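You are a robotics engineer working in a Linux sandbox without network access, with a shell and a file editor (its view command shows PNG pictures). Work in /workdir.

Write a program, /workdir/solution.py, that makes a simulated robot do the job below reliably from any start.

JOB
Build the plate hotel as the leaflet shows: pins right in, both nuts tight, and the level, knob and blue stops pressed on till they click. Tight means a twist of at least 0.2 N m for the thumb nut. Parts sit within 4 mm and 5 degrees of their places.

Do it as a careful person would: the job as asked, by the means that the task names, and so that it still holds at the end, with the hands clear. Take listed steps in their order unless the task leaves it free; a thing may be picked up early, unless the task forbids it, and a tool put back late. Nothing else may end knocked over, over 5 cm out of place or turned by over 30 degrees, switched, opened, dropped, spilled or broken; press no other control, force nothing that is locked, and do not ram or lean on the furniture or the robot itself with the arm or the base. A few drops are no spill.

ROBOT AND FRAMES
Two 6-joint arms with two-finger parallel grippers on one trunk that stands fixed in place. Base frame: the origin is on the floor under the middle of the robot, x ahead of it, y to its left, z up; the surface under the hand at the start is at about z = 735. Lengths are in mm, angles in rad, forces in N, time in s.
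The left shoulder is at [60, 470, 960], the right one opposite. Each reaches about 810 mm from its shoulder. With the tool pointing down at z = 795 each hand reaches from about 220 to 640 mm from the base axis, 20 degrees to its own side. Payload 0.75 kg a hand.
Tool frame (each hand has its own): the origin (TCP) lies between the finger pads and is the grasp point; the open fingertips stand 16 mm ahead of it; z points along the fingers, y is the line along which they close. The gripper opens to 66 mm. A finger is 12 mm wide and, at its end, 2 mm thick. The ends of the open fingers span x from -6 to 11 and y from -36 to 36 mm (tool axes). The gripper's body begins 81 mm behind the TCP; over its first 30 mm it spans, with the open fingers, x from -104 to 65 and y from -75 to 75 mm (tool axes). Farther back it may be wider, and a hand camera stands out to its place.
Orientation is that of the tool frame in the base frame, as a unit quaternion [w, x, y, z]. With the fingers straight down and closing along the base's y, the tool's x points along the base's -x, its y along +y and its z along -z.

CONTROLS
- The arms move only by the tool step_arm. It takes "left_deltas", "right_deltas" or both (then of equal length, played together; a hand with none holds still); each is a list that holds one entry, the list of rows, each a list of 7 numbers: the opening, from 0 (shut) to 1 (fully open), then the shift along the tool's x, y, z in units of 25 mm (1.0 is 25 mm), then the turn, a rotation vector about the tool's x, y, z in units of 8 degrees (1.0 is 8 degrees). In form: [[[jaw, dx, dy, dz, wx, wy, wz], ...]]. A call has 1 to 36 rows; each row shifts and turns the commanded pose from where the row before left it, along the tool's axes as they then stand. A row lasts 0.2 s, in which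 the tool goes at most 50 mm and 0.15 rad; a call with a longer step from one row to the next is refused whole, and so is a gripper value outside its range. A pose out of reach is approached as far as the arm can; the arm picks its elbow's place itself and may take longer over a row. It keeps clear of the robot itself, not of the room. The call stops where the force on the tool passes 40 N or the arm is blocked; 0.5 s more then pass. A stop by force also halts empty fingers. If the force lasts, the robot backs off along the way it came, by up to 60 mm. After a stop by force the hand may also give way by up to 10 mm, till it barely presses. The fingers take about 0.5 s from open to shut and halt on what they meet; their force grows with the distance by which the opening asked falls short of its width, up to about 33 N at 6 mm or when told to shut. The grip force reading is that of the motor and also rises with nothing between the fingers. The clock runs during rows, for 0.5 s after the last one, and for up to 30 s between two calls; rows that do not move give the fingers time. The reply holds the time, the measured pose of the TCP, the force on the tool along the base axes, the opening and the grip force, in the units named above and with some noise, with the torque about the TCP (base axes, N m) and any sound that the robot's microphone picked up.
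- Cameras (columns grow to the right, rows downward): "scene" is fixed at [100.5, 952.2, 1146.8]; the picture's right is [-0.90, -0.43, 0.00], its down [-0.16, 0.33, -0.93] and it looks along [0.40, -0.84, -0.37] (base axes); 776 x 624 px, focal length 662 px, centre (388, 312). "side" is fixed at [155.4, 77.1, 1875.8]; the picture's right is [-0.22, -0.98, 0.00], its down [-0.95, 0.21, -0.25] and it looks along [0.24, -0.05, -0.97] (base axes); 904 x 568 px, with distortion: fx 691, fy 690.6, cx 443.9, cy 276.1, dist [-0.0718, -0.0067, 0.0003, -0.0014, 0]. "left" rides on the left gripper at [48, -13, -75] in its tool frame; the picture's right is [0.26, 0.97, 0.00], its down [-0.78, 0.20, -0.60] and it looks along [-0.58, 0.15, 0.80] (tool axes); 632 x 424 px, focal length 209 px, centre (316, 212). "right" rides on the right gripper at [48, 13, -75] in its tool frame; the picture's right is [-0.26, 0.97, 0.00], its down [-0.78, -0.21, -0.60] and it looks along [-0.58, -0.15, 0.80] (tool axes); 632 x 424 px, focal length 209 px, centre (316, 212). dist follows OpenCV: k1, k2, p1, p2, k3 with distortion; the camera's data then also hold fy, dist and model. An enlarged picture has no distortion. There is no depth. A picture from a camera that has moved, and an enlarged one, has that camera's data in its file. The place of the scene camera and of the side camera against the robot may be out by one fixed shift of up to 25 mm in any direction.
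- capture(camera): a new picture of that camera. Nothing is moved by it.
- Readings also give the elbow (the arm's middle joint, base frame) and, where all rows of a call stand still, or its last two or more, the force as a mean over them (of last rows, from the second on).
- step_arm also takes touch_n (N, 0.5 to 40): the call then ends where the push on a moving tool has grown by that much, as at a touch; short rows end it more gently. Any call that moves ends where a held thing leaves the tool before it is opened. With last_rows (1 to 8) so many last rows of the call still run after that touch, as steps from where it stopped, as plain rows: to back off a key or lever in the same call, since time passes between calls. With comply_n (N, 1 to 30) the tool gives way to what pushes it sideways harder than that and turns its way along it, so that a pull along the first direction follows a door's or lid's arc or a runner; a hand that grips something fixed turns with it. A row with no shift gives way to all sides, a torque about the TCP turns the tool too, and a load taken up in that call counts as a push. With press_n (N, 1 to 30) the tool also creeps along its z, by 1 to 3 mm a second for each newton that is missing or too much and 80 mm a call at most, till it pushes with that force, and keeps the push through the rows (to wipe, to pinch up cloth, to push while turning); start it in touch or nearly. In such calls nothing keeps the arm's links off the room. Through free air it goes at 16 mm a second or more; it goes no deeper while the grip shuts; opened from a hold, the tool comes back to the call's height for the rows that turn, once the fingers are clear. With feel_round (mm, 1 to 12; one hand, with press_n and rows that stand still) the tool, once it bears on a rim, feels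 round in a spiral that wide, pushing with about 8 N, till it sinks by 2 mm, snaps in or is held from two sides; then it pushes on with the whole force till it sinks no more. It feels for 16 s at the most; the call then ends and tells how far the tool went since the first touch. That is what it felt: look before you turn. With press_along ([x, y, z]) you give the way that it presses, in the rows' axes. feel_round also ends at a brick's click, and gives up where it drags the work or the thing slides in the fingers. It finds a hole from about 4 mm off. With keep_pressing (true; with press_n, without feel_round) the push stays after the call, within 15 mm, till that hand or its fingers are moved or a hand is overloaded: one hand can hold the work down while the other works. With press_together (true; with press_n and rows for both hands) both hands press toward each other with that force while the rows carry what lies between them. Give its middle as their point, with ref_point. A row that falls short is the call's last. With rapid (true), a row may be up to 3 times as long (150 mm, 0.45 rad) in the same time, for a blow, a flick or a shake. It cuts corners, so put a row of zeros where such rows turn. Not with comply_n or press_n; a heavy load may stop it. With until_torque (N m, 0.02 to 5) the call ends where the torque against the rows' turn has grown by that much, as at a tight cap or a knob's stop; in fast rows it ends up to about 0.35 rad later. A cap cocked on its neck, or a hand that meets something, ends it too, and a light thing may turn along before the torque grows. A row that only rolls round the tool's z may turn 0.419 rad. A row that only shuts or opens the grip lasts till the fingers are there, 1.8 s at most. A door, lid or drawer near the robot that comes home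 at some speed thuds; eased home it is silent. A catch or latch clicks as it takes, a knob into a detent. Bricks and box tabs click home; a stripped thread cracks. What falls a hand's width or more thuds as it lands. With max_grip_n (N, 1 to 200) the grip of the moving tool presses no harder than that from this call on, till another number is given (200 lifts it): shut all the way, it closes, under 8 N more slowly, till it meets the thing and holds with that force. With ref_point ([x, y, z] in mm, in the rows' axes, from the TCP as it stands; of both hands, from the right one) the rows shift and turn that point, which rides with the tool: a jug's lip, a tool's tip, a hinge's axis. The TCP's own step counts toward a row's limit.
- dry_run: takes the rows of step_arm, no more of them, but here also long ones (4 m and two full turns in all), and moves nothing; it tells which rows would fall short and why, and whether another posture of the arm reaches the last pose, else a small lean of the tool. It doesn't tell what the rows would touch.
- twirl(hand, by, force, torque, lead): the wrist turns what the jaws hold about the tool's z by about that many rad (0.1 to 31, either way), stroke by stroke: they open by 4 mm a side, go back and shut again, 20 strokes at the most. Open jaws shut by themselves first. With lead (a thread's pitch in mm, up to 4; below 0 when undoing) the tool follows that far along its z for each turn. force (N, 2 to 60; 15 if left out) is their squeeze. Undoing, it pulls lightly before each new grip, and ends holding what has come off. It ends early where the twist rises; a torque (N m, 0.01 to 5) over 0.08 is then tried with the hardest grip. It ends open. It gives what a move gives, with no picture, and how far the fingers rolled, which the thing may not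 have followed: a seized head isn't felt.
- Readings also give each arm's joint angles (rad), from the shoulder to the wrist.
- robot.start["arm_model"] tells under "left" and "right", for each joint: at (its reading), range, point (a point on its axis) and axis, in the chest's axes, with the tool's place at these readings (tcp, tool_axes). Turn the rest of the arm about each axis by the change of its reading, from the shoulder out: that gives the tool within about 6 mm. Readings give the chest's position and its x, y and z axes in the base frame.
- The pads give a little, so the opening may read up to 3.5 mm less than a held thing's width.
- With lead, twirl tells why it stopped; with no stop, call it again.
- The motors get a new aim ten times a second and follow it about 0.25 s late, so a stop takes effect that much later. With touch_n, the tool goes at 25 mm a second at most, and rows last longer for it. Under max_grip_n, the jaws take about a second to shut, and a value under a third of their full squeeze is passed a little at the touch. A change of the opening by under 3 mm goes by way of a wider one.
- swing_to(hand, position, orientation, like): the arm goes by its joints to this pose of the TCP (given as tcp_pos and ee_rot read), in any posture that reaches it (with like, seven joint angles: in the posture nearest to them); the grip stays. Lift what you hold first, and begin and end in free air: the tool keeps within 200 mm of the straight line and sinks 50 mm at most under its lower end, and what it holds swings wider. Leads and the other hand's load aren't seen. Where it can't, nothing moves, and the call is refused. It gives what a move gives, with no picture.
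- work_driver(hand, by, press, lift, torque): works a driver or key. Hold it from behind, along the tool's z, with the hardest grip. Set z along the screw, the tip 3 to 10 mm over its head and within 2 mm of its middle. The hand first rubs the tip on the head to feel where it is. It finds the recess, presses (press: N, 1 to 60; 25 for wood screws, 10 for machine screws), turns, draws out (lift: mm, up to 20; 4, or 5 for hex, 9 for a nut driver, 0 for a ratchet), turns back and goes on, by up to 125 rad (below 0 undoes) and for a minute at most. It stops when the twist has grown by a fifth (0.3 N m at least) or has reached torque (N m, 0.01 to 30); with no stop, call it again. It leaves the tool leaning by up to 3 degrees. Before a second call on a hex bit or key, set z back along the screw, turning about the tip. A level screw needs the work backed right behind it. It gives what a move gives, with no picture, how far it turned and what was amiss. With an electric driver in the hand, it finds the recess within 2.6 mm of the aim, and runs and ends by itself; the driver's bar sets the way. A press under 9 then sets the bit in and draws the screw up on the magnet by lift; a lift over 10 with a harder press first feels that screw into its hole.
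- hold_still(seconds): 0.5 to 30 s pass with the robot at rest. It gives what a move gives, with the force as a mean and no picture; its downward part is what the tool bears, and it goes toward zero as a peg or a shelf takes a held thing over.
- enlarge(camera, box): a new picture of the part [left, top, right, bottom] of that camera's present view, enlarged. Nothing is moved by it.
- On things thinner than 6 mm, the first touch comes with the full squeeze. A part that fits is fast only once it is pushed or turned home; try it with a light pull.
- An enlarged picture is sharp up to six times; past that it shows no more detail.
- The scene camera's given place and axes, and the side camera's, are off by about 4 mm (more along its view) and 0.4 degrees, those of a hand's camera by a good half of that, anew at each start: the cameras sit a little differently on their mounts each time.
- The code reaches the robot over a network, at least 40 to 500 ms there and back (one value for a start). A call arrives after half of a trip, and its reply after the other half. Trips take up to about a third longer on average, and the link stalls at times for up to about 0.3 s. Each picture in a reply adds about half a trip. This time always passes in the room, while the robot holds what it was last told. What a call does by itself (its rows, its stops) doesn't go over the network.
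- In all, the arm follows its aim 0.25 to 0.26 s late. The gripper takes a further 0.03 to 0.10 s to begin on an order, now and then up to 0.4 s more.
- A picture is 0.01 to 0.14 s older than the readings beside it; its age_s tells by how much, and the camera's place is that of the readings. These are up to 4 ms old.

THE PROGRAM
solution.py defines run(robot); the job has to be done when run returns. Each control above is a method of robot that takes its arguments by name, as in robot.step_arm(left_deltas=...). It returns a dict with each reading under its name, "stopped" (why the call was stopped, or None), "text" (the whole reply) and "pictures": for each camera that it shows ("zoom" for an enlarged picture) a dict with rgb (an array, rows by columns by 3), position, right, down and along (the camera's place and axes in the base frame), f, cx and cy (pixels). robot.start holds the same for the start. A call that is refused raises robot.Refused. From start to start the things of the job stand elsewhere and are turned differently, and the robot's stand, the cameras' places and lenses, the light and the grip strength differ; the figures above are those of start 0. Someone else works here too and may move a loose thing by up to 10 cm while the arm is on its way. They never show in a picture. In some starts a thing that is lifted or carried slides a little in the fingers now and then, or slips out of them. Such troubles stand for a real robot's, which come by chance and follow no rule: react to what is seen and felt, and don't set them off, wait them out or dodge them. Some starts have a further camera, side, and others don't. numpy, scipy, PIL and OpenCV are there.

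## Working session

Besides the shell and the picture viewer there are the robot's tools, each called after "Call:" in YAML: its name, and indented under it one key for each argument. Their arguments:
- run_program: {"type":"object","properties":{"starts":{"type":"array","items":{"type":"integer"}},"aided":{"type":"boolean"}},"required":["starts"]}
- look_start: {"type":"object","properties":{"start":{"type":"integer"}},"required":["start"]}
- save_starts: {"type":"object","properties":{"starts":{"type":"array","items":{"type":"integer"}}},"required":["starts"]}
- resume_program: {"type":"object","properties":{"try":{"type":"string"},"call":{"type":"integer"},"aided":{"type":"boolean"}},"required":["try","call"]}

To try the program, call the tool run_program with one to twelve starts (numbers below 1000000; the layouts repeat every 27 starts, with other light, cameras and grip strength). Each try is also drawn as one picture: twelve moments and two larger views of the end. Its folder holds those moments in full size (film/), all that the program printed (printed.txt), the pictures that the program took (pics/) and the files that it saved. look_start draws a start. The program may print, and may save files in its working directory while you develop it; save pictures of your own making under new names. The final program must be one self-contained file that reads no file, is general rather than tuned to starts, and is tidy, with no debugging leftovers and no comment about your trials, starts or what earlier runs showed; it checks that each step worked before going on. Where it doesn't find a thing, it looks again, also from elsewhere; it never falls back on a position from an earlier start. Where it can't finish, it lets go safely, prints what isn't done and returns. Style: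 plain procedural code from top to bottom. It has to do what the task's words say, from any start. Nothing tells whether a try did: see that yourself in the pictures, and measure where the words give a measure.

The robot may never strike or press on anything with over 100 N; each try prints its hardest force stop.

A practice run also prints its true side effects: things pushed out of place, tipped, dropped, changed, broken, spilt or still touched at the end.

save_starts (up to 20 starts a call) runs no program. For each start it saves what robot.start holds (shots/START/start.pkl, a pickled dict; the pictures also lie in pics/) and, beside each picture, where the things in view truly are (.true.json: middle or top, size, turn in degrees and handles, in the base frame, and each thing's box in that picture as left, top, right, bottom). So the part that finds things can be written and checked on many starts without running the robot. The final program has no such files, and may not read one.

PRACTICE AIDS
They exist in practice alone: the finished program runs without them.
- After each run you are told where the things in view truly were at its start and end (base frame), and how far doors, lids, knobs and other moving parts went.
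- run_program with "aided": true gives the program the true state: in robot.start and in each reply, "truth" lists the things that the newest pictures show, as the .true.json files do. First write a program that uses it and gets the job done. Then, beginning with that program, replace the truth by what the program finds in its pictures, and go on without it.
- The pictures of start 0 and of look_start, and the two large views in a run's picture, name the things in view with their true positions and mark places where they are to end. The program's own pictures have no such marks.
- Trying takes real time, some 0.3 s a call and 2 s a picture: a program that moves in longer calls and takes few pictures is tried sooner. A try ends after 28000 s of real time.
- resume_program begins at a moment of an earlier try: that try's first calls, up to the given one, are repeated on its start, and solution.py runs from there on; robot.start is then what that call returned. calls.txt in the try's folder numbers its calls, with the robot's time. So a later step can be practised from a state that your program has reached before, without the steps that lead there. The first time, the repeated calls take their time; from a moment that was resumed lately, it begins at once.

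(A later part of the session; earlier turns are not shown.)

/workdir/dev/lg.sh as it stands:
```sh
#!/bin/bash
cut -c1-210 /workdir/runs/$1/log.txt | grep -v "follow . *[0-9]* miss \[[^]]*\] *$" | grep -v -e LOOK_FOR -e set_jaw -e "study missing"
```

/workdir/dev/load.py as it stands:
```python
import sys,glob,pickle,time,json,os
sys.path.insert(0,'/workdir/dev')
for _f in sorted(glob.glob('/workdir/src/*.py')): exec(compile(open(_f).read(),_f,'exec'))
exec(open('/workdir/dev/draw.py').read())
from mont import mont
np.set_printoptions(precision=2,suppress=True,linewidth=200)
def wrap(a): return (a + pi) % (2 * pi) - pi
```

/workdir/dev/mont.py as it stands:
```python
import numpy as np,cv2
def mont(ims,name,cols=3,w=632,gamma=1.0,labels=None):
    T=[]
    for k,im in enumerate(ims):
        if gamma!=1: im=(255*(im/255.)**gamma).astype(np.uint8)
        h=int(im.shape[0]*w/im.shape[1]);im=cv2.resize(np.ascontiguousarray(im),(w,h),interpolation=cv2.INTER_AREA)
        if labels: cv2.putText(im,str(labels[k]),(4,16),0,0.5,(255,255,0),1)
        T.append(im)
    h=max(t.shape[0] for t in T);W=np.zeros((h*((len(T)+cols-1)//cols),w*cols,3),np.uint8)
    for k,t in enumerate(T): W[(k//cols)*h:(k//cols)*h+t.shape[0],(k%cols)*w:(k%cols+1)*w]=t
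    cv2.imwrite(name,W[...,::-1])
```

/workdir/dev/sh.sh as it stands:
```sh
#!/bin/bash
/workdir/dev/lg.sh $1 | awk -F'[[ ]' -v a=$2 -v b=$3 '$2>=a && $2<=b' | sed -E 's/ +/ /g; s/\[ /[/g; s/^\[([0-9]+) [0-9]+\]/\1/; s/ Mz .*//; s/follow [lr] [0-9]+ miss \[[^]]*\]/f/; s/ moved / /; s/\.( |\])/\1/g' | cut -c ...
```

```bash
cd /workdir; cat src/j_grip.py src/z_run.py
```

```text
# ---------------------------------------------------------------- choosing a grip
# A seat says where a kind of part belongs in a parent. The part enters along the seat's way,
# by its depth, and waits for that at the stage. Once it is let go, it comes to rest at its home.

BACK_OFF, SPARE, LOW_LEAN = 65, 14, radians(70)


def make_seat(kind, parent, at, depth, force, way=-EZ, aside=None):
    stage = -way * (depth + 28) if aside is None else aside - way * (depth + 8)
    return Record(kind=kind, parent=parent, local=shift(at), home=shift(at), depth=depth, force=force, way=way, stage=stage)


def seat_pose(seat):
    return seat.local if seat.parent is None else place(seat.parent) @ seat.local


@functools.cache
def grips_of(kind, sort="fine"):
    """The tool's poses on the part, each with the width that it grips."""
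    found, rest, is_round = [], KINDS[kind].rest, len(KINDS[kind].turns) == 24
    for point, across, width in KINDS[kind].grips.get(sort, ()):
        for angle, flip in itertools.product(np.arange(48 if not is_round else 1 if across[2] else 25) * pi / 24, BOTH):
            along, closing = turn(across * angle) @ (EX if across[2] else -EZ), flip * across
            R = np.c_[np.cross(closing, along), closing, along]
            grip = pose(R, point - R @ PAD)
            grip = grip if sort == "spare" else shift(rest[2, :3] * lift_for(rest @ grip, width, 0)) @ grip
            if (sort == "spare" or lean_of(rest @ grip) < LOW_LEAN) and gap(
                    finger_bodies(grip, width + 5) + [(HAND, grip)], gather([(KINDS[kind].shape, np.eye(4))]), 1) > 0:
                found.append((grip, width))
    return found


def lift_for(tool, width, ground):
    """By how much the tool has to be raised for its open fingertips to clear the ground."""
    lowest = tool[2] @ (3.05, 0, 15.7, 1) - np.abs(tool[2, :2]) @ (4.75, (width + SPARE) / 2 + 2)
    return max(0, ground + 2.5 - lowest)


def lean_of(T):
    return np.arccos(np.clip(-T[2, 2], -1, 1))


def reach_through(arm, poses):
    """The joint angles for these tool poses and their awkwardness, if they join up."""
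    path = []
    for T in poses:
        path.append(joints_for(arm, T))
        if path[-1] is None or np.abs(path[-1] - path[0]).max() > 1.1:
            return None
    return Record(poses=poses, path=path, cost=max(awkwardness(q) for q in path))


def pick_options(plan, part):
    """Ways to take the part by the plan's grip: tool poses for gripping, coming and lifting.

    The grip is raised as far as the ground asks for; for a thin part the fingertips then go down to it.
    A small fallen part may be gripped askew, since it turns between the fingers, and is drawn out backward.
    """
    found, T, ground = [], place(part), ground_under([centre_of(part)])[0]
    skews = (0, -0.4, 0.4) if part.fallen and len(KINDS[part.kind].turns) > 2 and not is_upright(part) else (0,)
    for symmetry, skew in itertools.product(KINDS[part.kind].turns, skews):
        square = T @ symmetry @ plan.grip
        lift = lift_for(square, plan.width, ground)
        if lean_of(square) < LOW_LEAN and lift < 9:
            pads = shift(apply(square, PAD))
            tool = pads @ pose(rot_z(skew), lift * EZ) @ inv(pads) @ square
            back = tool @ shift(0, 0, -BACK_OFF)
            option = reach_through(plan.arm, [tool, back, back if part.fallen else shift(0, 0, 45) @ tool])
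            if option:
                dip = shift(0, 0, -np.clip(lift - 4.5, 0, 2.5))
                option.symmetry, option.grip = symmetry, inv(T) @ dip @ tool
                option.squared = inv(T) @ dip @ shift(0, 0, lift) @ square
                option.cost += 0.6 * lean_of(tool) ** 2 + 0.25 * lift + 2 * abs(skew)
                found.append(option)
    return sorted(found, key=lambda option: option.cost)


def seat_options(arm, seat, grip):
    """Ways to seat a part by this grip: tool poses for seated, leaving and waiting at the stage."""
    found, goal = [], seat_pose(seat)
    least, most = (-LOW_LEAN, LOW_LEAN) if seat.parent is None else KINDS[seat.kind].tilts
    for symmetry in KINDS[seat.kind].turns:
        tool = goal @ symmetry @ grip
        if least <= np.copysign(lean_of(tool), tool[2, 0]) <= most:
            option = reach_through(arm, [tool, tool @ shift(0, 0, -50), shift(goal[:3, :3] @ seat.stage) @ tool])
            if option:
                option.symmetry = symmetry
                found.append(option)
    return sorted(found, key=lambda option: option.cost)


def letdowns_at(T):
    """How often the tool has failed at about this pose."""
    misses = [twist_of(inv(other) @ T) for other in room.letdowns]
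    return sum(norm(miss[:3]) < 15 and norm(miss[3:]) < 0.4 for miss in misses)


def crowding(plan, option, obstacles):
    """A cost for passing close to things, infinite if the hand would touch one, and for poses that have failed."""
    q, cost = option.path, 0
    for angles in q[0], (q[0] + q[1]) / 2, q[1], q[2]:
        bodies = arm_bodies(plan.arm, angles, min(plan.opening, OPEN))
        tips, hand = gap(bodies[:2], obstacles, 9), gap(bodies[2:4], obstacles, min(20, height_of(bodies[2:4])))
        if tips < 2 or hand < 7 or height_of(bodies[:2]) < 2:
            return np.inf
        cost = max(cost, (9 - tips) / 5 + (20 - hand) / 12)
    return cost + 0.8 * letdowns_at(option.poses[0])


def seen_near(arm, shape, T, point, blockers):
    """How many of the shape's edge samples near a point show; all as seen from the camera."""
    edges = edges_in_view([arm.lens], [(shape, np.eye(4))], T, blockers, 1)
    return (norm(apply(T, edges[:, :3]) - point, axis=1) < 35).sum()


def blindness(arm, seat, option, grip, width):
    """A cost for not seeing the seat and the part's leading end from the stage."""
    if seat.parent is None:
        return 0
    back, shape, goal = inv(option.poses[2] @ arm.camera.local), KINDS[seat.kind].shape, seat_pose(seat)
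    fingers = [(s, back @ T, 0.8) for s, T in finger_bodies(option.poses[2], width)]
    others = [(t.shape, back @ place(t), 0.3) for t in room.things if t.built and t is not seat.parent]
    part, tip = back @ option.poses[2] @ inv(grip), leading_end(seat.kind)
    counts = [seen_near(arm, shape, part, apply(part, tip), fingers),
              seen_near(arm, seat.parent.shape, back @ place(seat.parent),
                        apply(back @ goal, tip - seat.depth * seat.way), fingers + others + [(shape, part, 0.3)])]
    return sum(1.5 * np.exp(-count / 25) for count in counts)


def leading_end(kind):
    return np.array({"nest": (0, 83, 0), "pin": (0, 29, 0)}.get(kind, (0, 0, 0)), float)


def best_of(options, penalty):
    """The cheapest of options that are sorted by cost, once a penalty is added."""
    best = None
    for option in options:
        if best is not None and option.cost >= best.total - 0.15:
            break
        option.total = option.cost + penalty(option)
        if option.total < (np.inf if best is None else best.total):
            best = option
    return best


def all_but(parts):
    return gather([body_of(t) for t in room.things if t not in parts])


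def bare_plans(kind, sort="fine", spare=SPARE):
    return [Record(arm=arm, grip=grip, width=width, opening=width + spare, total=float(sort != "fine"))
            for arm in room.arms for grip, width in grips_of(kind, sort)]


def is_upright(part):
    return not KINDS[part.kind].falls or place(part)[2, :3] @ KINDS[part.kind].rest[2, :3] > 0.7


def all_picks(part, obstacles, bound=np.inf, spare=SPARE):
    """Yields the ways to take the part by any grip."""
    plans = [plan for sort in ("fine", "rough", "spare")[:2 + part.fallen] for plan in bare_plans(part.kind, sort, spare)]
    return filter(None, (with_pick(plan, part, obstacles, bound) for plan in plans))


def best_picks(part, obstacles):
    """The ways to take the part, the cheapest first; with the fingers barely open if there is no other."""
    return by_cost(all_picks(part, obstacles)) or by_cost(all_picks(part, obstacles, spare=6))


def with_pick(plan, part, obstacles, bound=np.inf):
    """The plan with the best way to take the part added, if the two cost less than bound."""
    options = [o for o in pick_options(plan, part) if plan.total + o.cost < bound]
    pick = best_of(options, lambda option: crowding(plan, option, obstacles))
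    if pick and plan.total + pick.total < bound:
        grip = inv(pick.symmetry) @ pick.squared
        return Record(**{**vars(plan), "part": part, "pick": pick, "grip": grip, "total": plan.total + pick.total})
    return None


def with_put(plan, seat, obstacles, bound=np.inf):
    """The plan with the best way into the seat added, if the two cost less than bound."""
    options = [o for o in seat_options(plan.arm, seat, plan.grip) if plan.total + o.cost < bound]
    put = best_of(options, lambda option: crowding(plan, option, obstacles))
    total = plan.total + put.total if put else np.inf
    if put and seat.parent is not None:
        far_side = plan.arm.side * (seat_pose(seat) - place(things_of("foot")[0]))[1, 3] > 35
        total += blindness(plan.arm, seat, put, plan.grip, plan.width) + 3.5 * far_side
    return Record(**{**vars(plan), "seat": seat, "put": put, "total": total}) if total < bound else None


def by_cost(plans):
    return sorted(filter(None, plans), key=lambda plan: plan.total)


def complete(halves, add, what, obstacles, bound=np.inf):
    """The cheapest plan under bound that add makes of one of the half plans, or None."""
    best = None
    for half in halves:
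        if half.total < bound - 0.15:
            best = add(half, what, obstacles, bound) or best
            bound = best.total if best else bound
    return best


def ways_to_lay(part):
    """Pairs of a pose in which to let go of the part on the table and the one that it then comes to rest in.

    One that has tipped over is turned up in stages, since the hand cannot lean far near the table.
    """
    kind = KINDS[part.kind]
    if is_upright(part) or part.kind == "nest":
        return [(kind.rest, kind.rest)]
    if part.kind == "target":
        return [(kind.falls[0], kind.falls[0])]
    if part.kind == "upright":
        return [(laid_down(part.shape, rot_y(tilt) @ kind.rest[:3, :3]), kind.rest) for tilt in radians([0, -48, 48])]
    axis, slant = (EX, 40) if part.kind == "bar" else (-EY, 15)
    on_side = part.kind == "bar" or place(part)[2, 2] < -0.5
    stages = [(0, kind.rest), (slant, kind.rest)] + [(105, kind.falls[0])] * int(on_side)
    return [(laid_down(part.shape, turn(axis * radians(tilt))), rest) for tilt, rest in stages]


def free_spots(part):
    """Yields seats on the table with room around them, in a mixed order that starts near the part."""
    obstacles = all_but([part])
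    lo, hi = np.maximum(room.bench[0], (205, -620)), np.minimum(room.bench[1], (800, 620))
    draws = room.chance.uniform((*lo, -pi, 0.2, 0), (*hi, pi, 1, 200), (16000, 5))
    order = norm(draws[:, :2] - centre_of(part)[:2], axis=1) * draws[:, 3] + draws[:, 4]
    draws = draws[np.lexsort((order, np.arange(len(draws)) // 4000))]
    for (x, y, yaw, _, _), (laid, rest) in zip(draws, itertools.cycle(ways_to_lay(part))):
        spot = make_seat(part.kind, None, (0, 0, 0), 0, 0, -laid[2, :3])
        spot.local, spot.home = [pose(rot_z(yaw), (x, y, TABLE)) @ T for T in (laid, rest)]
        outline = apply(spot.local, skin_of(part.shape))[:, :2]
        if (outline > lo).all() and (outline < hi).all() and gap([(part.shape, spot.local)], obstacles, 15) >= 15:
            yield spot


def lying_at(part, spot):
    return Record(**{**vars(part), "local": spot.home, "fallen": False})


def plan_by_table(part, puts, bound):
    """The first of two moves by way of the table that end with one of puts and cost less than bound."""
    obstacles, best = all_but([part]), None
    picks = best_picks(part, obstacles)
    for count, spot in enumerate(free_spots(part) if picks else ()):
        if count > (40 if best else 120 if bound < np.inf else 700):
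            break
        second = complete(puts, with_pick, lying_at(part, spot), obstacles, bound - picks[0].total)
        first = second and complete(picks, with_put, spot, obstacles, bound - second.total)
        if first:
            best, bound = first, first.total + second.total
            best.both = bound
    return best


def passes_for(part, seats):
    """Yields pairs of plans: one hand holds an overturned part out, the other takes it to a seat or the table."""
    obstacles, rest = all_but([part]), KINDS[part.kind].rest
    picks = best_picks(part, obstacles)
    spots = list(itertools.islice((spot for spot in free_spots(part) if picks and spot.local[0, 3] < 560), 200))
    takers = by_cost(next(filter(None, (with_put(plan, seat, obstacles, 3) for seat in seats + spots)), None)
                     for plan in bare_plans(part.kind) if lean_of(rest @ plan.grip) < radians(48))
    draws = room.chance.uniform((250, -90, 130, -1, 0.8, -pi), (400, 90, 320, 1, LOW_LEAN, pi), (4000, 6))
    for (x, y, z, heading, lean, roll), pick in zip(draws, itertools.cycle(picks)):
        R = rot_z(pick.arm.side * pi / 2 + heading) @ rot_y(pi - lean) @ rot_z(roll)
        spot = make_seat(part.kind, None, (0, 0, 0), 0, 0)
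        spot.local = spot.home = pose(R, (x, y, TABLE + z)) @ inv(pick.grip)
        give = with_put(pick, spot, obstacles)
        if give and gap([(part.shape, spot.local)], obstacles, 30) >= 30:
            around = gather(obstacles.bodies + arm_bodies(give.arm, give.put.path[0], give.opening))
            get = complete([plan for plan in takers if plan.arm is not give.arm], with_pick, lying_at(part, spot), around)
            if get:
                yield Record(give=give, get=get, total=give.total + get.total + 2 * (get.seat.parent is None))


def plan_next(parts, seats):
    """The best way to bring one of the parts into one of the seats, or first to a better spot; or None."""
    kind, obstacles = parts[0].kind, all_but(parts)
    plans = bare_plans(kind) + bare_plans(kind, "spare") * (kind == "target" and not is_upright(parts[0]))
    puts = by_cost(with_put(plan, seat, obstacles) for plan in plans for seat in seats)
    best = next(iter(by_cost(complete(puts, with_pick, part, all_but([part])) for part in parts)), None)
    if puts and not (kind == "target" and is_upright(parts[0])) and not (best and best.total < 4):
        bound = best.total - 1 if best else np.inf
        for part in sorted(parts, key=lambda part: puts[0].arm.side * centre_of(part)[1]):
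            first = plan_by_table(part, puts, bound)
            best, bound = (first, first.both - 0.5) if first else (best, bound)
    return best
# ---------------------------------------------------------------- the job

def set_up(robot):
    vars(room).update(robot=robot, cov=np.zeros((0, 0)), nodes=[], things=[], missing=[], heard="", letdowns=[],
                      chance=np.random.RandomState(0), verbose=0)
    stand = add_thing("stand", None, np.eye(4), [0.1, 0.1, 12, 0.002, 0.002, 0.001])
    room.arms = [add_arm(name, stand, robot.start) for name in ("left", "right")]
    for arm in room.arms:
        calibrate_camera(arm, make_picture(robot.start["pictures"][arm.name]))
    for kind, count in KIT.items():
        for _ in range(count):
            lose(add_thing(kind, None, np.eye(4)))
    next(t for t in room.missing if t.kind == "target").shape = TARGET_IN_HOLDER


def part_in(seat):
    return next((t for t in things_of(seat.kind, True)
                 if t.parent is seat.parent and norm(t.local[:3, 3] - seat.local[:3, 3]) < 25), None)


def is_done(part):
    """Whether a part that has been put in needs no more work."""
    return part.fast if part.kind in ("nut", *SNAP_FITS) else is_home(part.plan)


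def advance(parts, seats):
    """Makes the next move toward filling the seats, with a fallen part first. False if there is none."""
    fallen, foot = [part for part in parts if part.fallen], things_of("foot")[0]
    site = place(foot)
    if norm(site[:3, 3] - foot.site[:3, 3]) > 20:
        make_room(foot, SITE)
        return True
    own = [seat for seat in seats if any(part.seat is seat for part in fallen)]
    plan = (fallen and plan_next(fallen, own or seats)) or plan_next(parts, seats)
    if plan:
        move_part(plan)
    return (bool(plan) or any(put_aside(part, lambda t: not can_be_taken(t, site)) for part in fallen)
            or any(pass_over(part, seats) for part in fallen if not is_upright(part)) or clear_around(parts, site))


def fill(seats):
    """Fits a part into each of the seats. Returns whether that worked."""
    kind = seats[0].kind
    for _ in range(8 * len(seats)):
        unfinished = [part for part in map(part_in, seats) if part and not is_done(part)]
        empty = [seat for seat in seats if not part_in(seat)]
        if unfinished:
            (screw_down if kind == "nut" else press_in_again)(unfinished[0])
        elif empty:
            look_for([kind, "foot"])
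            if not (things_of("foot") and things_of(kind) and advance(things_of(kind), empty)):
                return False
        else:
            return True
    return False


def steps():
    """The leaflet's steps: for each a name and the seats to fill."""
    foot = things_of("foot")[0]
    yield "uprights", [make_seat("upright", foot, (x, 75.8, 14), 40, 8) for x in (-60, 60)]
    pins = [make_seat("pin", foot, (x, 61.8, 34), 29, 8, EY) for x in (-60, 60)]
    yield "pins", pins
    yield "tie bar", [make_seat("bar", foot, (0, 75.8, 199.2), 23, 5)]
    uprights = things_of("upright", True)
    yield "thumb nuts", [make_seat("nut", upright, (0, 0, NUT_DOWN + 6.8), 6, 3) for upright in uprights]
    yield "knob", [make_seat("knob", things_of("bar", True)[0], (0, 0, 10), 12, 20)]
    for pin in things_of("pin", True):
        press_in_again(pin)
    yield "pins", pins
    for name, height in ("lower", 49.9), ("upper", 120.2):
        nests = [make_seat("nest", u, (0, -93.1, height), 21.8, 4, aside=-25 * EY) for u in uprights]
        yield name + " nests", nests
        yield name + " stops", [make_seat("stop", part_in(nest), (0, -74.6, 29.8), 10, 20) for nest in nests]
        yield name + " nests", nests
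    yield "post", [make_seat("post", foot, (138, -59.8, 14), 16, 10)]
    yield "level", [make_seat("level", foot, (-135.3, -59.8, 14), 6, 20)]
    yield "camera target", [make_seat("target", things_of("post", True)[0], (0, 0, 44), 14, 4)]


def build():
    if not (things_of("foot") and make_room(things_of("foot")[0], SITE)):
        print("Not done: the foot could not be found or brought into reach, and nothing is built.")
        return
    for name, seats in steps():
        if not fill(seats):
            print("Not done:", name, "and the steps after it.")
            return


def run(robot):
    set_up(robot)
    survey()
    build()
    for arm in room.arms:
        park(arm)
```

```bash
cd /workdir; bash dev/sh.sh 051_start139 758 772 | cut -c1-220 | head -80
```

```text
758 press None w 29.3 off [0.3 0.2 0.9] rot [-0 0.1 0 ] w 29.3 F [-1 -1 2]
759 relax None w 29.3 off [0.2 0.2 0.9] rot [-0 0.1 0 ] w 29.3 F [-6 5 -3]
761 see nest True [-0 -0 -0.2] 0.3 n 316 0.83/224/2 0.84/227/0 0.84/227/0
761 see upright True [-0.1 -0 0.2] 0.1 n 80 0.79/49/1 0.79/49/0 0.80/50/0
761 PUSH_HOME True
761 INSERT True
765 see nest True [-0.9 0.9 -2.1] 1.8 n 311 0.87/290/15 0.88/291/5 0.88/290/1
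765 PLAN stop@[550 254] left -> [360 29 826] | pick lean 0 az -62 cam top c 0.0+0.0 | put lean 2 az -59 cam low c 0.0+0.4 | total 0.7 1.4s
766 reply ['stopped in row 3 (left hand): the force on the tool passed its limit at 40 N (the readings']
766 follow l STOPPED 44 miss [-95.1 -216.4 27.2] 
766 travel FAILED
766 GRASP False
766 TAKE False
766 PLAN stop@[550 254] left -> [360 29 826] | pick lean 0 az -62 cam low c 0.0+0.0 | put lean 2 az -59 cam low c 0.0+0.4 | total 0.7 1.4s
769 see stop True [-1.5 -0.5 -0.5] 4.0 n 56 1.00/40/1 1.00/39/1 1.00/40/0
```

```bash
cd /workdir; grep -E "^(76[0-9]) " runs/051_start139/calls.txt | cut -c1-400; python dev/pc.py 051_start139 761 765 769 2>&1 | tail -3; cat dev/pc.py; ls runs/051_start139 | head -20; grep -n "766" runs/051_start139/log.txt | cut -c1-600
```

```text
760 1340.9 s capture
761 1341.3 s enlarge
762 1343.2 s step_arm
763 1345.6 s step_arm
764 1345.8 s capture
765 1346.3 s enlarge
766 1349.7 s step_arm
767 1358.3 s step_arm
768 1358.6 s capture
769 1359.0 s enlarge
"""python dev/pc.py run call... -> v/a.png"""
import sys,glob,os,cv2
sys.path.insert(0,'/workdir/dev')
from mont import mont
D=f'/workdir/runs/{sys.argv[1]}/'
calls=[int(l.split()[0]) for l in open(D+'calls.txt') if l.split()[3] in('capture','enlarge')]
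files=sorted((f for f in glob.glob(D+'pics/*.png') if not os.path.basename(f).startswith('000')),key=lambda f:int(os.path.basename(f).split('_')[0]))
m=dict(zip(calls,files));ns=[int(n) for n in sys.argv[2:] if int(n) in m]
mont([cv2.imread(m[n]) for n in ns],'/workdir/v/a.png',cols=3 if len(ns)>4 else 2,w=500 if len(ns)>4 else 632,gamma=0.8,labels=[str(n) for n in ns])
calls.txt
ck_1013.pkl
ck_1034.pkl
ck_1066.pkl
ck_1094.pkl
ck_1129.pkl
ck_117.pkl
ck_147.pkl
ck_170.pkl
ck_199.pkl
ck_230.pkl
ck_259.pkl
ck_32.pkl
ck_357.pkl
ck_398.pkl
ck_530.pkl
ck_571.pkl
ck_586.pkl
ck_603.pkl
ck_634.pkl
483:[404 749]   HEIGHT_OF_NUT 6.547662271637535
911:[766 1350]            reply ['stopped in row 3 (left hand): the force on the tool passed its limit at 40 N (the readings']
912:[766 1350]      follow l STOPPED 44 miss [ -95.1 -216.4   27.2] 
913:[766 1350]     travel FAILED
914:[766 1350]    GRASP False
915:[766 1350]   TAKE False
916:[766 1350]  LOOK_FOR True
917:[766 1350]  CHECKPOINT 766 stop
918:[766 1350]  PLAN stop@[550. 254.] left -> [360.  29. 826.] | pick lean 0 az -62 cam low c 0.0+0.0 | put lean 2 az -59 cam low c 0.0+0.4 | total 0.7 1.4s
```

View /workdir/v/a.png

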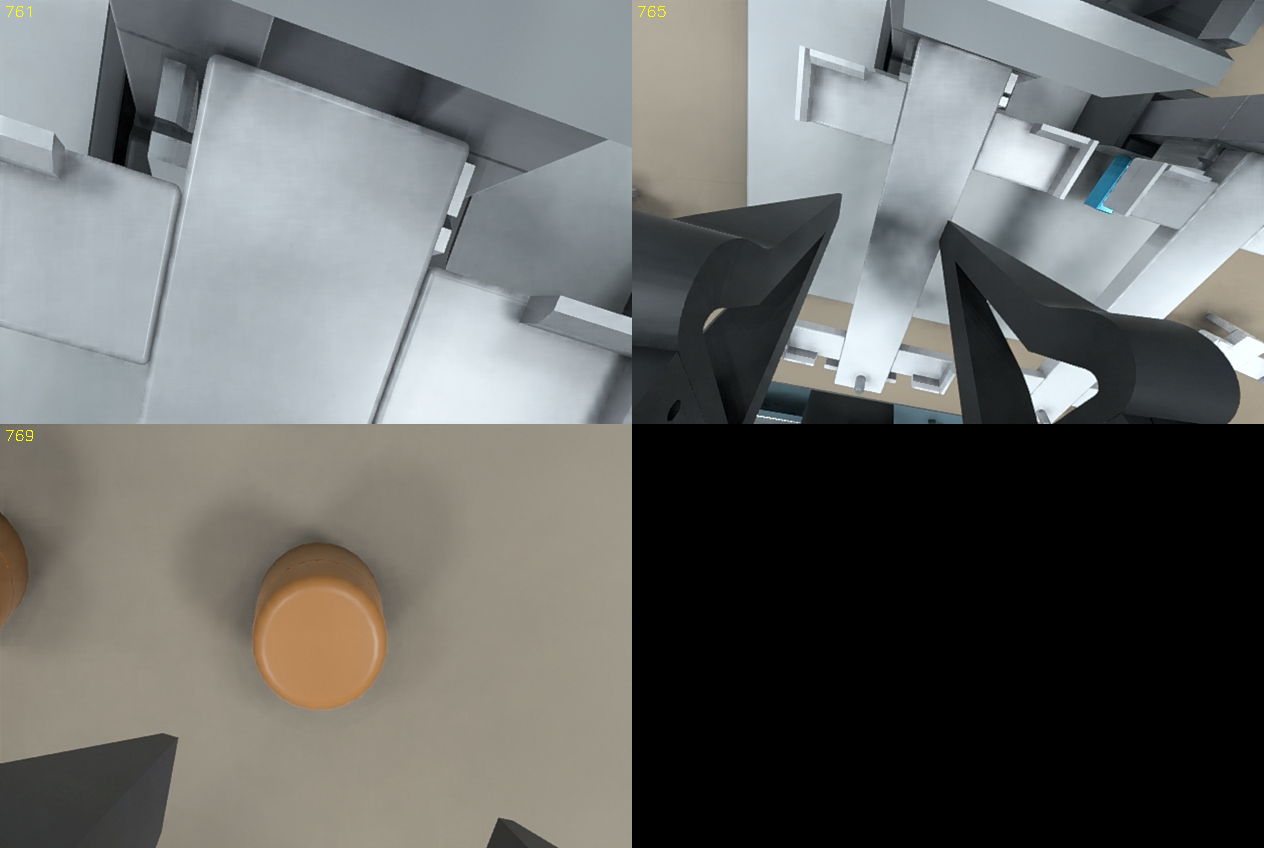

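```bash
cd /workdir; cat dev/ck.py; cat dev/harness.py | head -150
```

```text
exec(open('/workdir/dev/load.py').read())
def load_ck(f):
    vars(room).update(pickle.load(open('/workdir/runs/'+f,'rb')))
    for t in room.things+room.missing: t.shape=TARGET_IN_HOLDER if t.kind=='target' and len(t.shape.corners)>1 else KINDS[t.kind].shape
def show(plan):
    f=lambda o:f"lean {np.degrees(lean_of(o.poses[0])):.0f} az {np.degrees(np.arctan2(o.poses[0][1,2],o.poses[0][0,2])):.0f} cam {'low' if o.poses[0][2,0]<0 else 'top'} c {o.cost:.1f}+{o.total-o.cost:.1f}"
    return f"{plan.part.kind} w{plan.width} {plan.arm.name} | pick {f(plan.pick)} | "+(f"put {f(plan.put)} | " if hasattr(plan,'put') else '')+f"total {plan.total:.1f}"
# ================= development harness
import pickle as _pk, time as _time, os as _os, re as _re, sys as _sys
np.set_printoptions(precision=2,suppress=True,linewidth=250)
class _Bot:
    def __init__(s,r,n=0): s.r=r;s.n=n;s.start=r.start;s.Refused=r.Refused;s.t=0;s.last=None
    def __getattr__(s,k):
        f=getattr(s.r,k)
        def g(**kw):
            if k=='step_arm': _maybe_drop(kw)
            o=f(**kw);s.truth=o.get('truth') or vars(s).get('truth');s.n+=1;s.t=o.get('clock',s.t)
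            if k not in('capture','enlarge'):
                s.last=o
                extra=[l for l in o['text'].split('\n') if l.strip() and not _re.match(r'(clock|left_|right_|chest|stops so far|(left|right) joints allow)',l)]
                if o.get('stopped') or extra: LOG('   reply',[e.replace('; the commanded pose is now the measured one','')[:90] for e in extra] or o.get('stopped'))
            return o
        return g
_drop={};_rs=np.random.RandomState(int(_time.time()*1e3)%2**31)
def _maybe_drop(kw):
    """Opens the fingers for a moment at a random row of a carry, to practise what follows a drop."""
    fr=_sys._getframe(2);names=[]
    while fr: names.append(fr.f_code.co_name);fr=fr.f_back
    if not _drop.get('armed') or not ('carry' in names or ('take' in names and 'grasp' not in names and _rs.rand()<0.12)): return
    for arm in room.arms:
        rows=kw.get(arm.name+'_deltas',[[]])[0]
        if len(rows)>4 and load_of(arm):
            k=_rs.randint(max(2,int(len(rows)*LATE)),len(rows)-1) if 'carry' in names else len(rows)-2
            for r in rows[k:k+2]: r[0]=min(1,(arm.width+7)/OPEN)
            del rows[k+3:]
            rows+=[[0.,0,0,0,0,0,0]]*min(3,36-len(rows));_drop.clear();_drop['done']=arm;LOG('TEST DROP',load_of(arm)[0].kind,'row',k,'in',[n for n in names if n in('carry','take')])
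_tr0=take_reply
def take_reply(reply):
    if _drop.pop('done',None): reply['stopped']='test drop'
    return _tr0(reply)
def SHOT(tag,arm,pictures,**more):
    import copy
    shapes=[(t,t.shape) for t in room.things+room.missing]
    for t,_ in shapes: t.shape='T' if t.shape is TARGET_IN_HOLDER else None
    _os.makedirs('dumps',exist_ok=True)
    _pk.dump(dict(room={k:v for k,v in vars(room).items() if k!='robot'},arm=arm.name,truth=vars(room.robot).get('truth'),pictures=[(cv2.imencode('.png',p.rgb)[1],p.f,p.centre) for p in pictures],**more),open(f'dumps/{room.robot.n:04d}_{tag}.pkl','wb'))
    for t,s in shapes: t.shape=s
_logf=None;_depth=[0];_ims=[]
def LOG(*a):
    global _logf
    if _logf is None: _logf=open('log.txt','a')
    print(f'[{room.robot.n} {room.robot.t:.0f}]',' '*_depth[0],*a,file=_logf,flush=True)
def CK(tag=''):
    d={k:v for k,v in vars(room).items() if k!='robot'}
    _pk.dump(d,open(f'ck_{room.robot.n}.pkl','wb'));LOG('CHECKPOINT',room.robot.n,tag)
def _wrap(name,pre=None,post=None):
    f=globals().get(name)
    if f is None: return
    def g(*a,**k):
        c=pre(*a,**k) if pre else None
        _depth[0]+=1
        try: r=f(*a,**k)
        finally: _depth[0]-=1
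        if post: post(r,c,*a,**k)
        return r
    globals()[name]=g
def _draw(arm,p,things):
    im=(255*(p.rgb/255.)**0.75).astype(np.uint8).copy();c=place(arm.camera)
    for t in things:
        T=inv(c)@place(t);S=edges_in_view([p],[(t.shape,np.eye(4))],T,blockers_for(arm,t,c),7)
        if len(S):
            w=edge_equations([p],S,T,1)[2]
            for u,ww in zip(project(p,apply(T,S[:,:3])),w): cv2.circle(im,(int(u[0]*8),int(u[1]*8)),7,(0,255,0) if ww>0.4 else (255,0,0),-1,cv2.LINE_AA,3)
    return im
_seen={}
def _post_fu(r,c,arm,pictures,thing,*a,**k):
    Z=inv(c)@relative(thing,arm.camera)[0];m=middle_of(thing.shape)
    f=_lastfits[-3:]
    LOG('see',thing.kind,r,'moved',(place(thing)[:3,:3]@(apply(Z,m)-m)).round(1),round(np.degrees(norm(turn_vector(Z))),1),'n',f[0].count,' '.join(f'{x.match:.2f}/{x.score:.0f}/{x.surprise:.0f}' for x in f));_lastfits.clear()
    n=room.robot.n
    if _seen.get('n')!=n: _seen.update(n=n,things=[])
    _seen['things'].append(thing)
    if thing.kind in DUMP:
        _os.makedirs('obs',exist_ok=True);p=pictures[-1]
        _pk.dump((cv2.imencode('.png',p.rgb)[1],p.f,p.centre,relative(thing,arm.camera)[0],[(next((k for k in KINDS if KINDS[k].shape is s),-1 if s is FINGERS[-1] else 1 if s is FINGERS[1] else None),T,m) for s,T,m in blockers_for(arm,thing,place(arm.camera))],r),open(f'obs/{thing.kind}_{n:04d}.pkl','wb'))
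    if OVERLAYS:
        _os.makedirs('ov',exist_ok=True)
        cv2.imwrite(f'ov/{n:04d}.jpg',np.hstack([_draw(arm,p,_seen['things']) for p in pictures])[...,::-1],[1,88])
_lastfits=[]
def _showplan(plan):
    f=lambda o:f"lean {np.degrees(lean_of(o.poses[0])):.0f} az {np.degrees(np.arctan2(o.poses[0][1,2],o.poses[0][0,2])):.0f} cam {'low' if o.poses[0][2,0]<0 else 'top'} c {o.cost:.1f}+{o.total-o.cost:.1f}"
    return f"{plan.part.kind}@{centre_of(plan.part)[:2].round()} {plan.arm.name} -> {seat_pose(plan.seat)[:3,3].round()} | pick {f(plan.pick)} | put {f(plan.put)} | total {plan.total:.1f}"
_cur={}
def _off():
    p=_cur.get('plan')
    return (f'off {offset_of(p).round(1)} rot {np.degrees(turn_vector(inv(seat_pose(p.seat)@p.put.symmetry)@place(p.part)@p.pick.symmetry)).round(1)} w {p.arm.width:.1f} F {np.array(room.robot.last[p.arm.name+"_force"]).round()} Mz {room.robot.last[p.arm.name+"_moment"][2]}' if p and p.part.parent is p.arm.tool and norm(offset_of(p))<100 else '')
def _post_follow(r,c,arm,path):
    a,b=true_pose(arm,path[-1]),place(arm.tool)
    LOG('follow',arm.name[0],'' if r else 'STOPPED',len(path),'miss',(b[:3,3]-a[:3,3]).round(1),_off())
    _pk.dump((arm.name,c,path,arm.q,arm.strain,room.robot.last[arm.name+'_force'],room.robot.last[arm.name+'_moment'],room.robot.t,[t.kind for t in load_of(arm)]),open('moves.pkl','ab'))
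def instrument():
    _wrap('fit_thing',None,lambda r,c,*a,**k:_lastfits.append(r))
    _wrap('follow_up',lambda arm,p,t,*a,**k:relative(t,arm.camera)[0],_post_fu)
    _wrap('plan_next',lambda *a:(CK(a[0][0].kind),_time.process_time())[1],lambda r,c,*a:(LOG('PLAN',r and _showplan(r),f'{_time.process_time()-c:.1f}s'),_cur.update(plan=r)))
    _wrap('move_part',lambda p:(p.seat.parent is None and 'put_aside' in [_sys._getframe(k).f_code.co_name for k in(2,3)] and (CK('aside'),LOG('PLAN ASIDE',_showplan(p))),_cur.update(plan=p)))
    _wrap('haul',lambda f,h:(CK('haul'),LOG('HAUL from',place(f)[:2,3].round(),np.degrees(yaw_of(place(f))).round(),[(x.point[:2].round(),len(x.path)-2,np.degrees(lean_of(x.grip)).round()) for x in h])),lambda r,c,f,h:LOG('HAULED to',place(f)[:2,3].round(),np.degrees(yaw_of(place(f))).round()))
    _wrap('play',None,lambda r,c,m,**k:len(m)>1 and LOG('play',r,[(np.array(room.robot.last[a.name+'_force']).round(),(place(a.tool)[:3,3]-true_pose(a,a.goal)[:3,3]).round(),a.width) for a,_ in m]))
    _wrap('plan_stroke',lambda n:CK('screw'),lambda r,c,n:LOG('STROKE',r.arm.name,len(r.turns),np.degrees(lean_of(r.grip))))
    _wrap('press_in_again',lambda p:(CK('again'),_cur.update(plan=getattr(p,'plan',None))))
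    _wrap('follow',lambda arm,p:(arm.q,arm.aim-arm.q),_post_follow)
    for n in ('bear_on','shove','press','relax','set_jaw'): _wrap(n,None,lambda r,c,arm,*a,n=n,**k:_sys._getframe(2).f_code.co_name in('follow','relax') or LOG(n,r,f'w {arm.width:.1f}',_off()))
    for n in ('take','grasp','carry','insert','push_home','look_for','look_again','survey','screw_down','height_of_nut','give_up','press_in_again','is_done','release','pass_over'): _wrap(n,None,lambda r,c,*a,n=n,**k:LOG(n.upper(),r))
    for n in ('travel','glide'): _wrap(n,None,lambda r,c,*a,n=n,**k:r or LOG(n,'FAILED'))
    _wrap('make_sure',None,lambda r,c,arm,t:t.fallen and LOG('MAKE_SURE',t.kind,r))
    _wrap('search_round',lambda arm,t,p:LOG('SEARCH_ROUND',t.kind,np.round(p)),lambda r,c,arm,t,p:LOG('SEARCH_ROUND done',t in room.things))
    _wrap('find_in_view',lambda arm,p,t,near=WHOLE_TABLE:t.fallen and SHOT('find_'+t.kind,arm,p,near=near),
          lambda r,c,arm,p,t,*a:(t.fallen or (r and a and a[0]!=WHOLE_TABLE)) and LOG('FOUND' if r else 'not found',t.kind,*([centre_of(t).round(),'up',(place(t)@inv(KINDS[t.kind].rest))[2,:3].round(1),'yaw',round(np.degrees(yaw_of(place(t))))] if r else [])))
    _wrap('deliver',lambda p:_cur.update(plan=p))
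    _wrap('pass_over',lambda p,s:(CK('pass'),LOG('PASS begins'),_cur.update(plan=None)))
    _wrap('study',None,lambda r,c,*a:LOG('study missing',[t.kind for t in room.missing]))
_s0=steps;UPTO=99
def steps():
    for k,s in enumerate(_s0()):
        if k>=UPTO: return
        yield s
_run0=run
def run(robot):
    import traceback
    instrument();bot=_Bot(robot)
    try:
        if RESUME:
            vars(room).update(_pk.load(open(RESUME,'rb')));bot.n=int(_re.findall(r'ck_(\d+)',RESUME)[0]);room.robot=bot
            for a in room.arms:
                if not hasattr(a,'goal'):
                    sg,bd=sag_and_band(a.q);a.strain=np.clip((a.lead-np.array([0, -15.5, -7, 0, 0, 0]) / 1e3)/a.band,-1,1);a.goal=a.q;a.aim=a.q+sg+bd*a.strain
            for t in room.things+room.missing:
                t.shape=TARGET_IN_HOLDER if t.kind=='target' and len(t.shape.corners)>1 else KINDS[t.kind].shape
            q0=[a.q for a in room.arms];take_reply(robot.start)
            for a,q in zip(room.arms,q0):
                if np.abs(a.q-q).max()>0.012: LOG('RESUME DIFFERS',a.name,a.q-q);stand_easy(a)
            EXPERIMENT()
        else:
            room.robot=bot;_run0(bot)
    except SystemExit: pass
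    except Exception: print(traceback.format_exc()[-900:])
    CK('end');print('calls',bot.n,'t',round(bot.t),'built',sum(t.built for t in room.things))
EXPERIMENT=lambda:build()
LATE=0;DUMP=();RESUME=None;OVERLAYS=True
```

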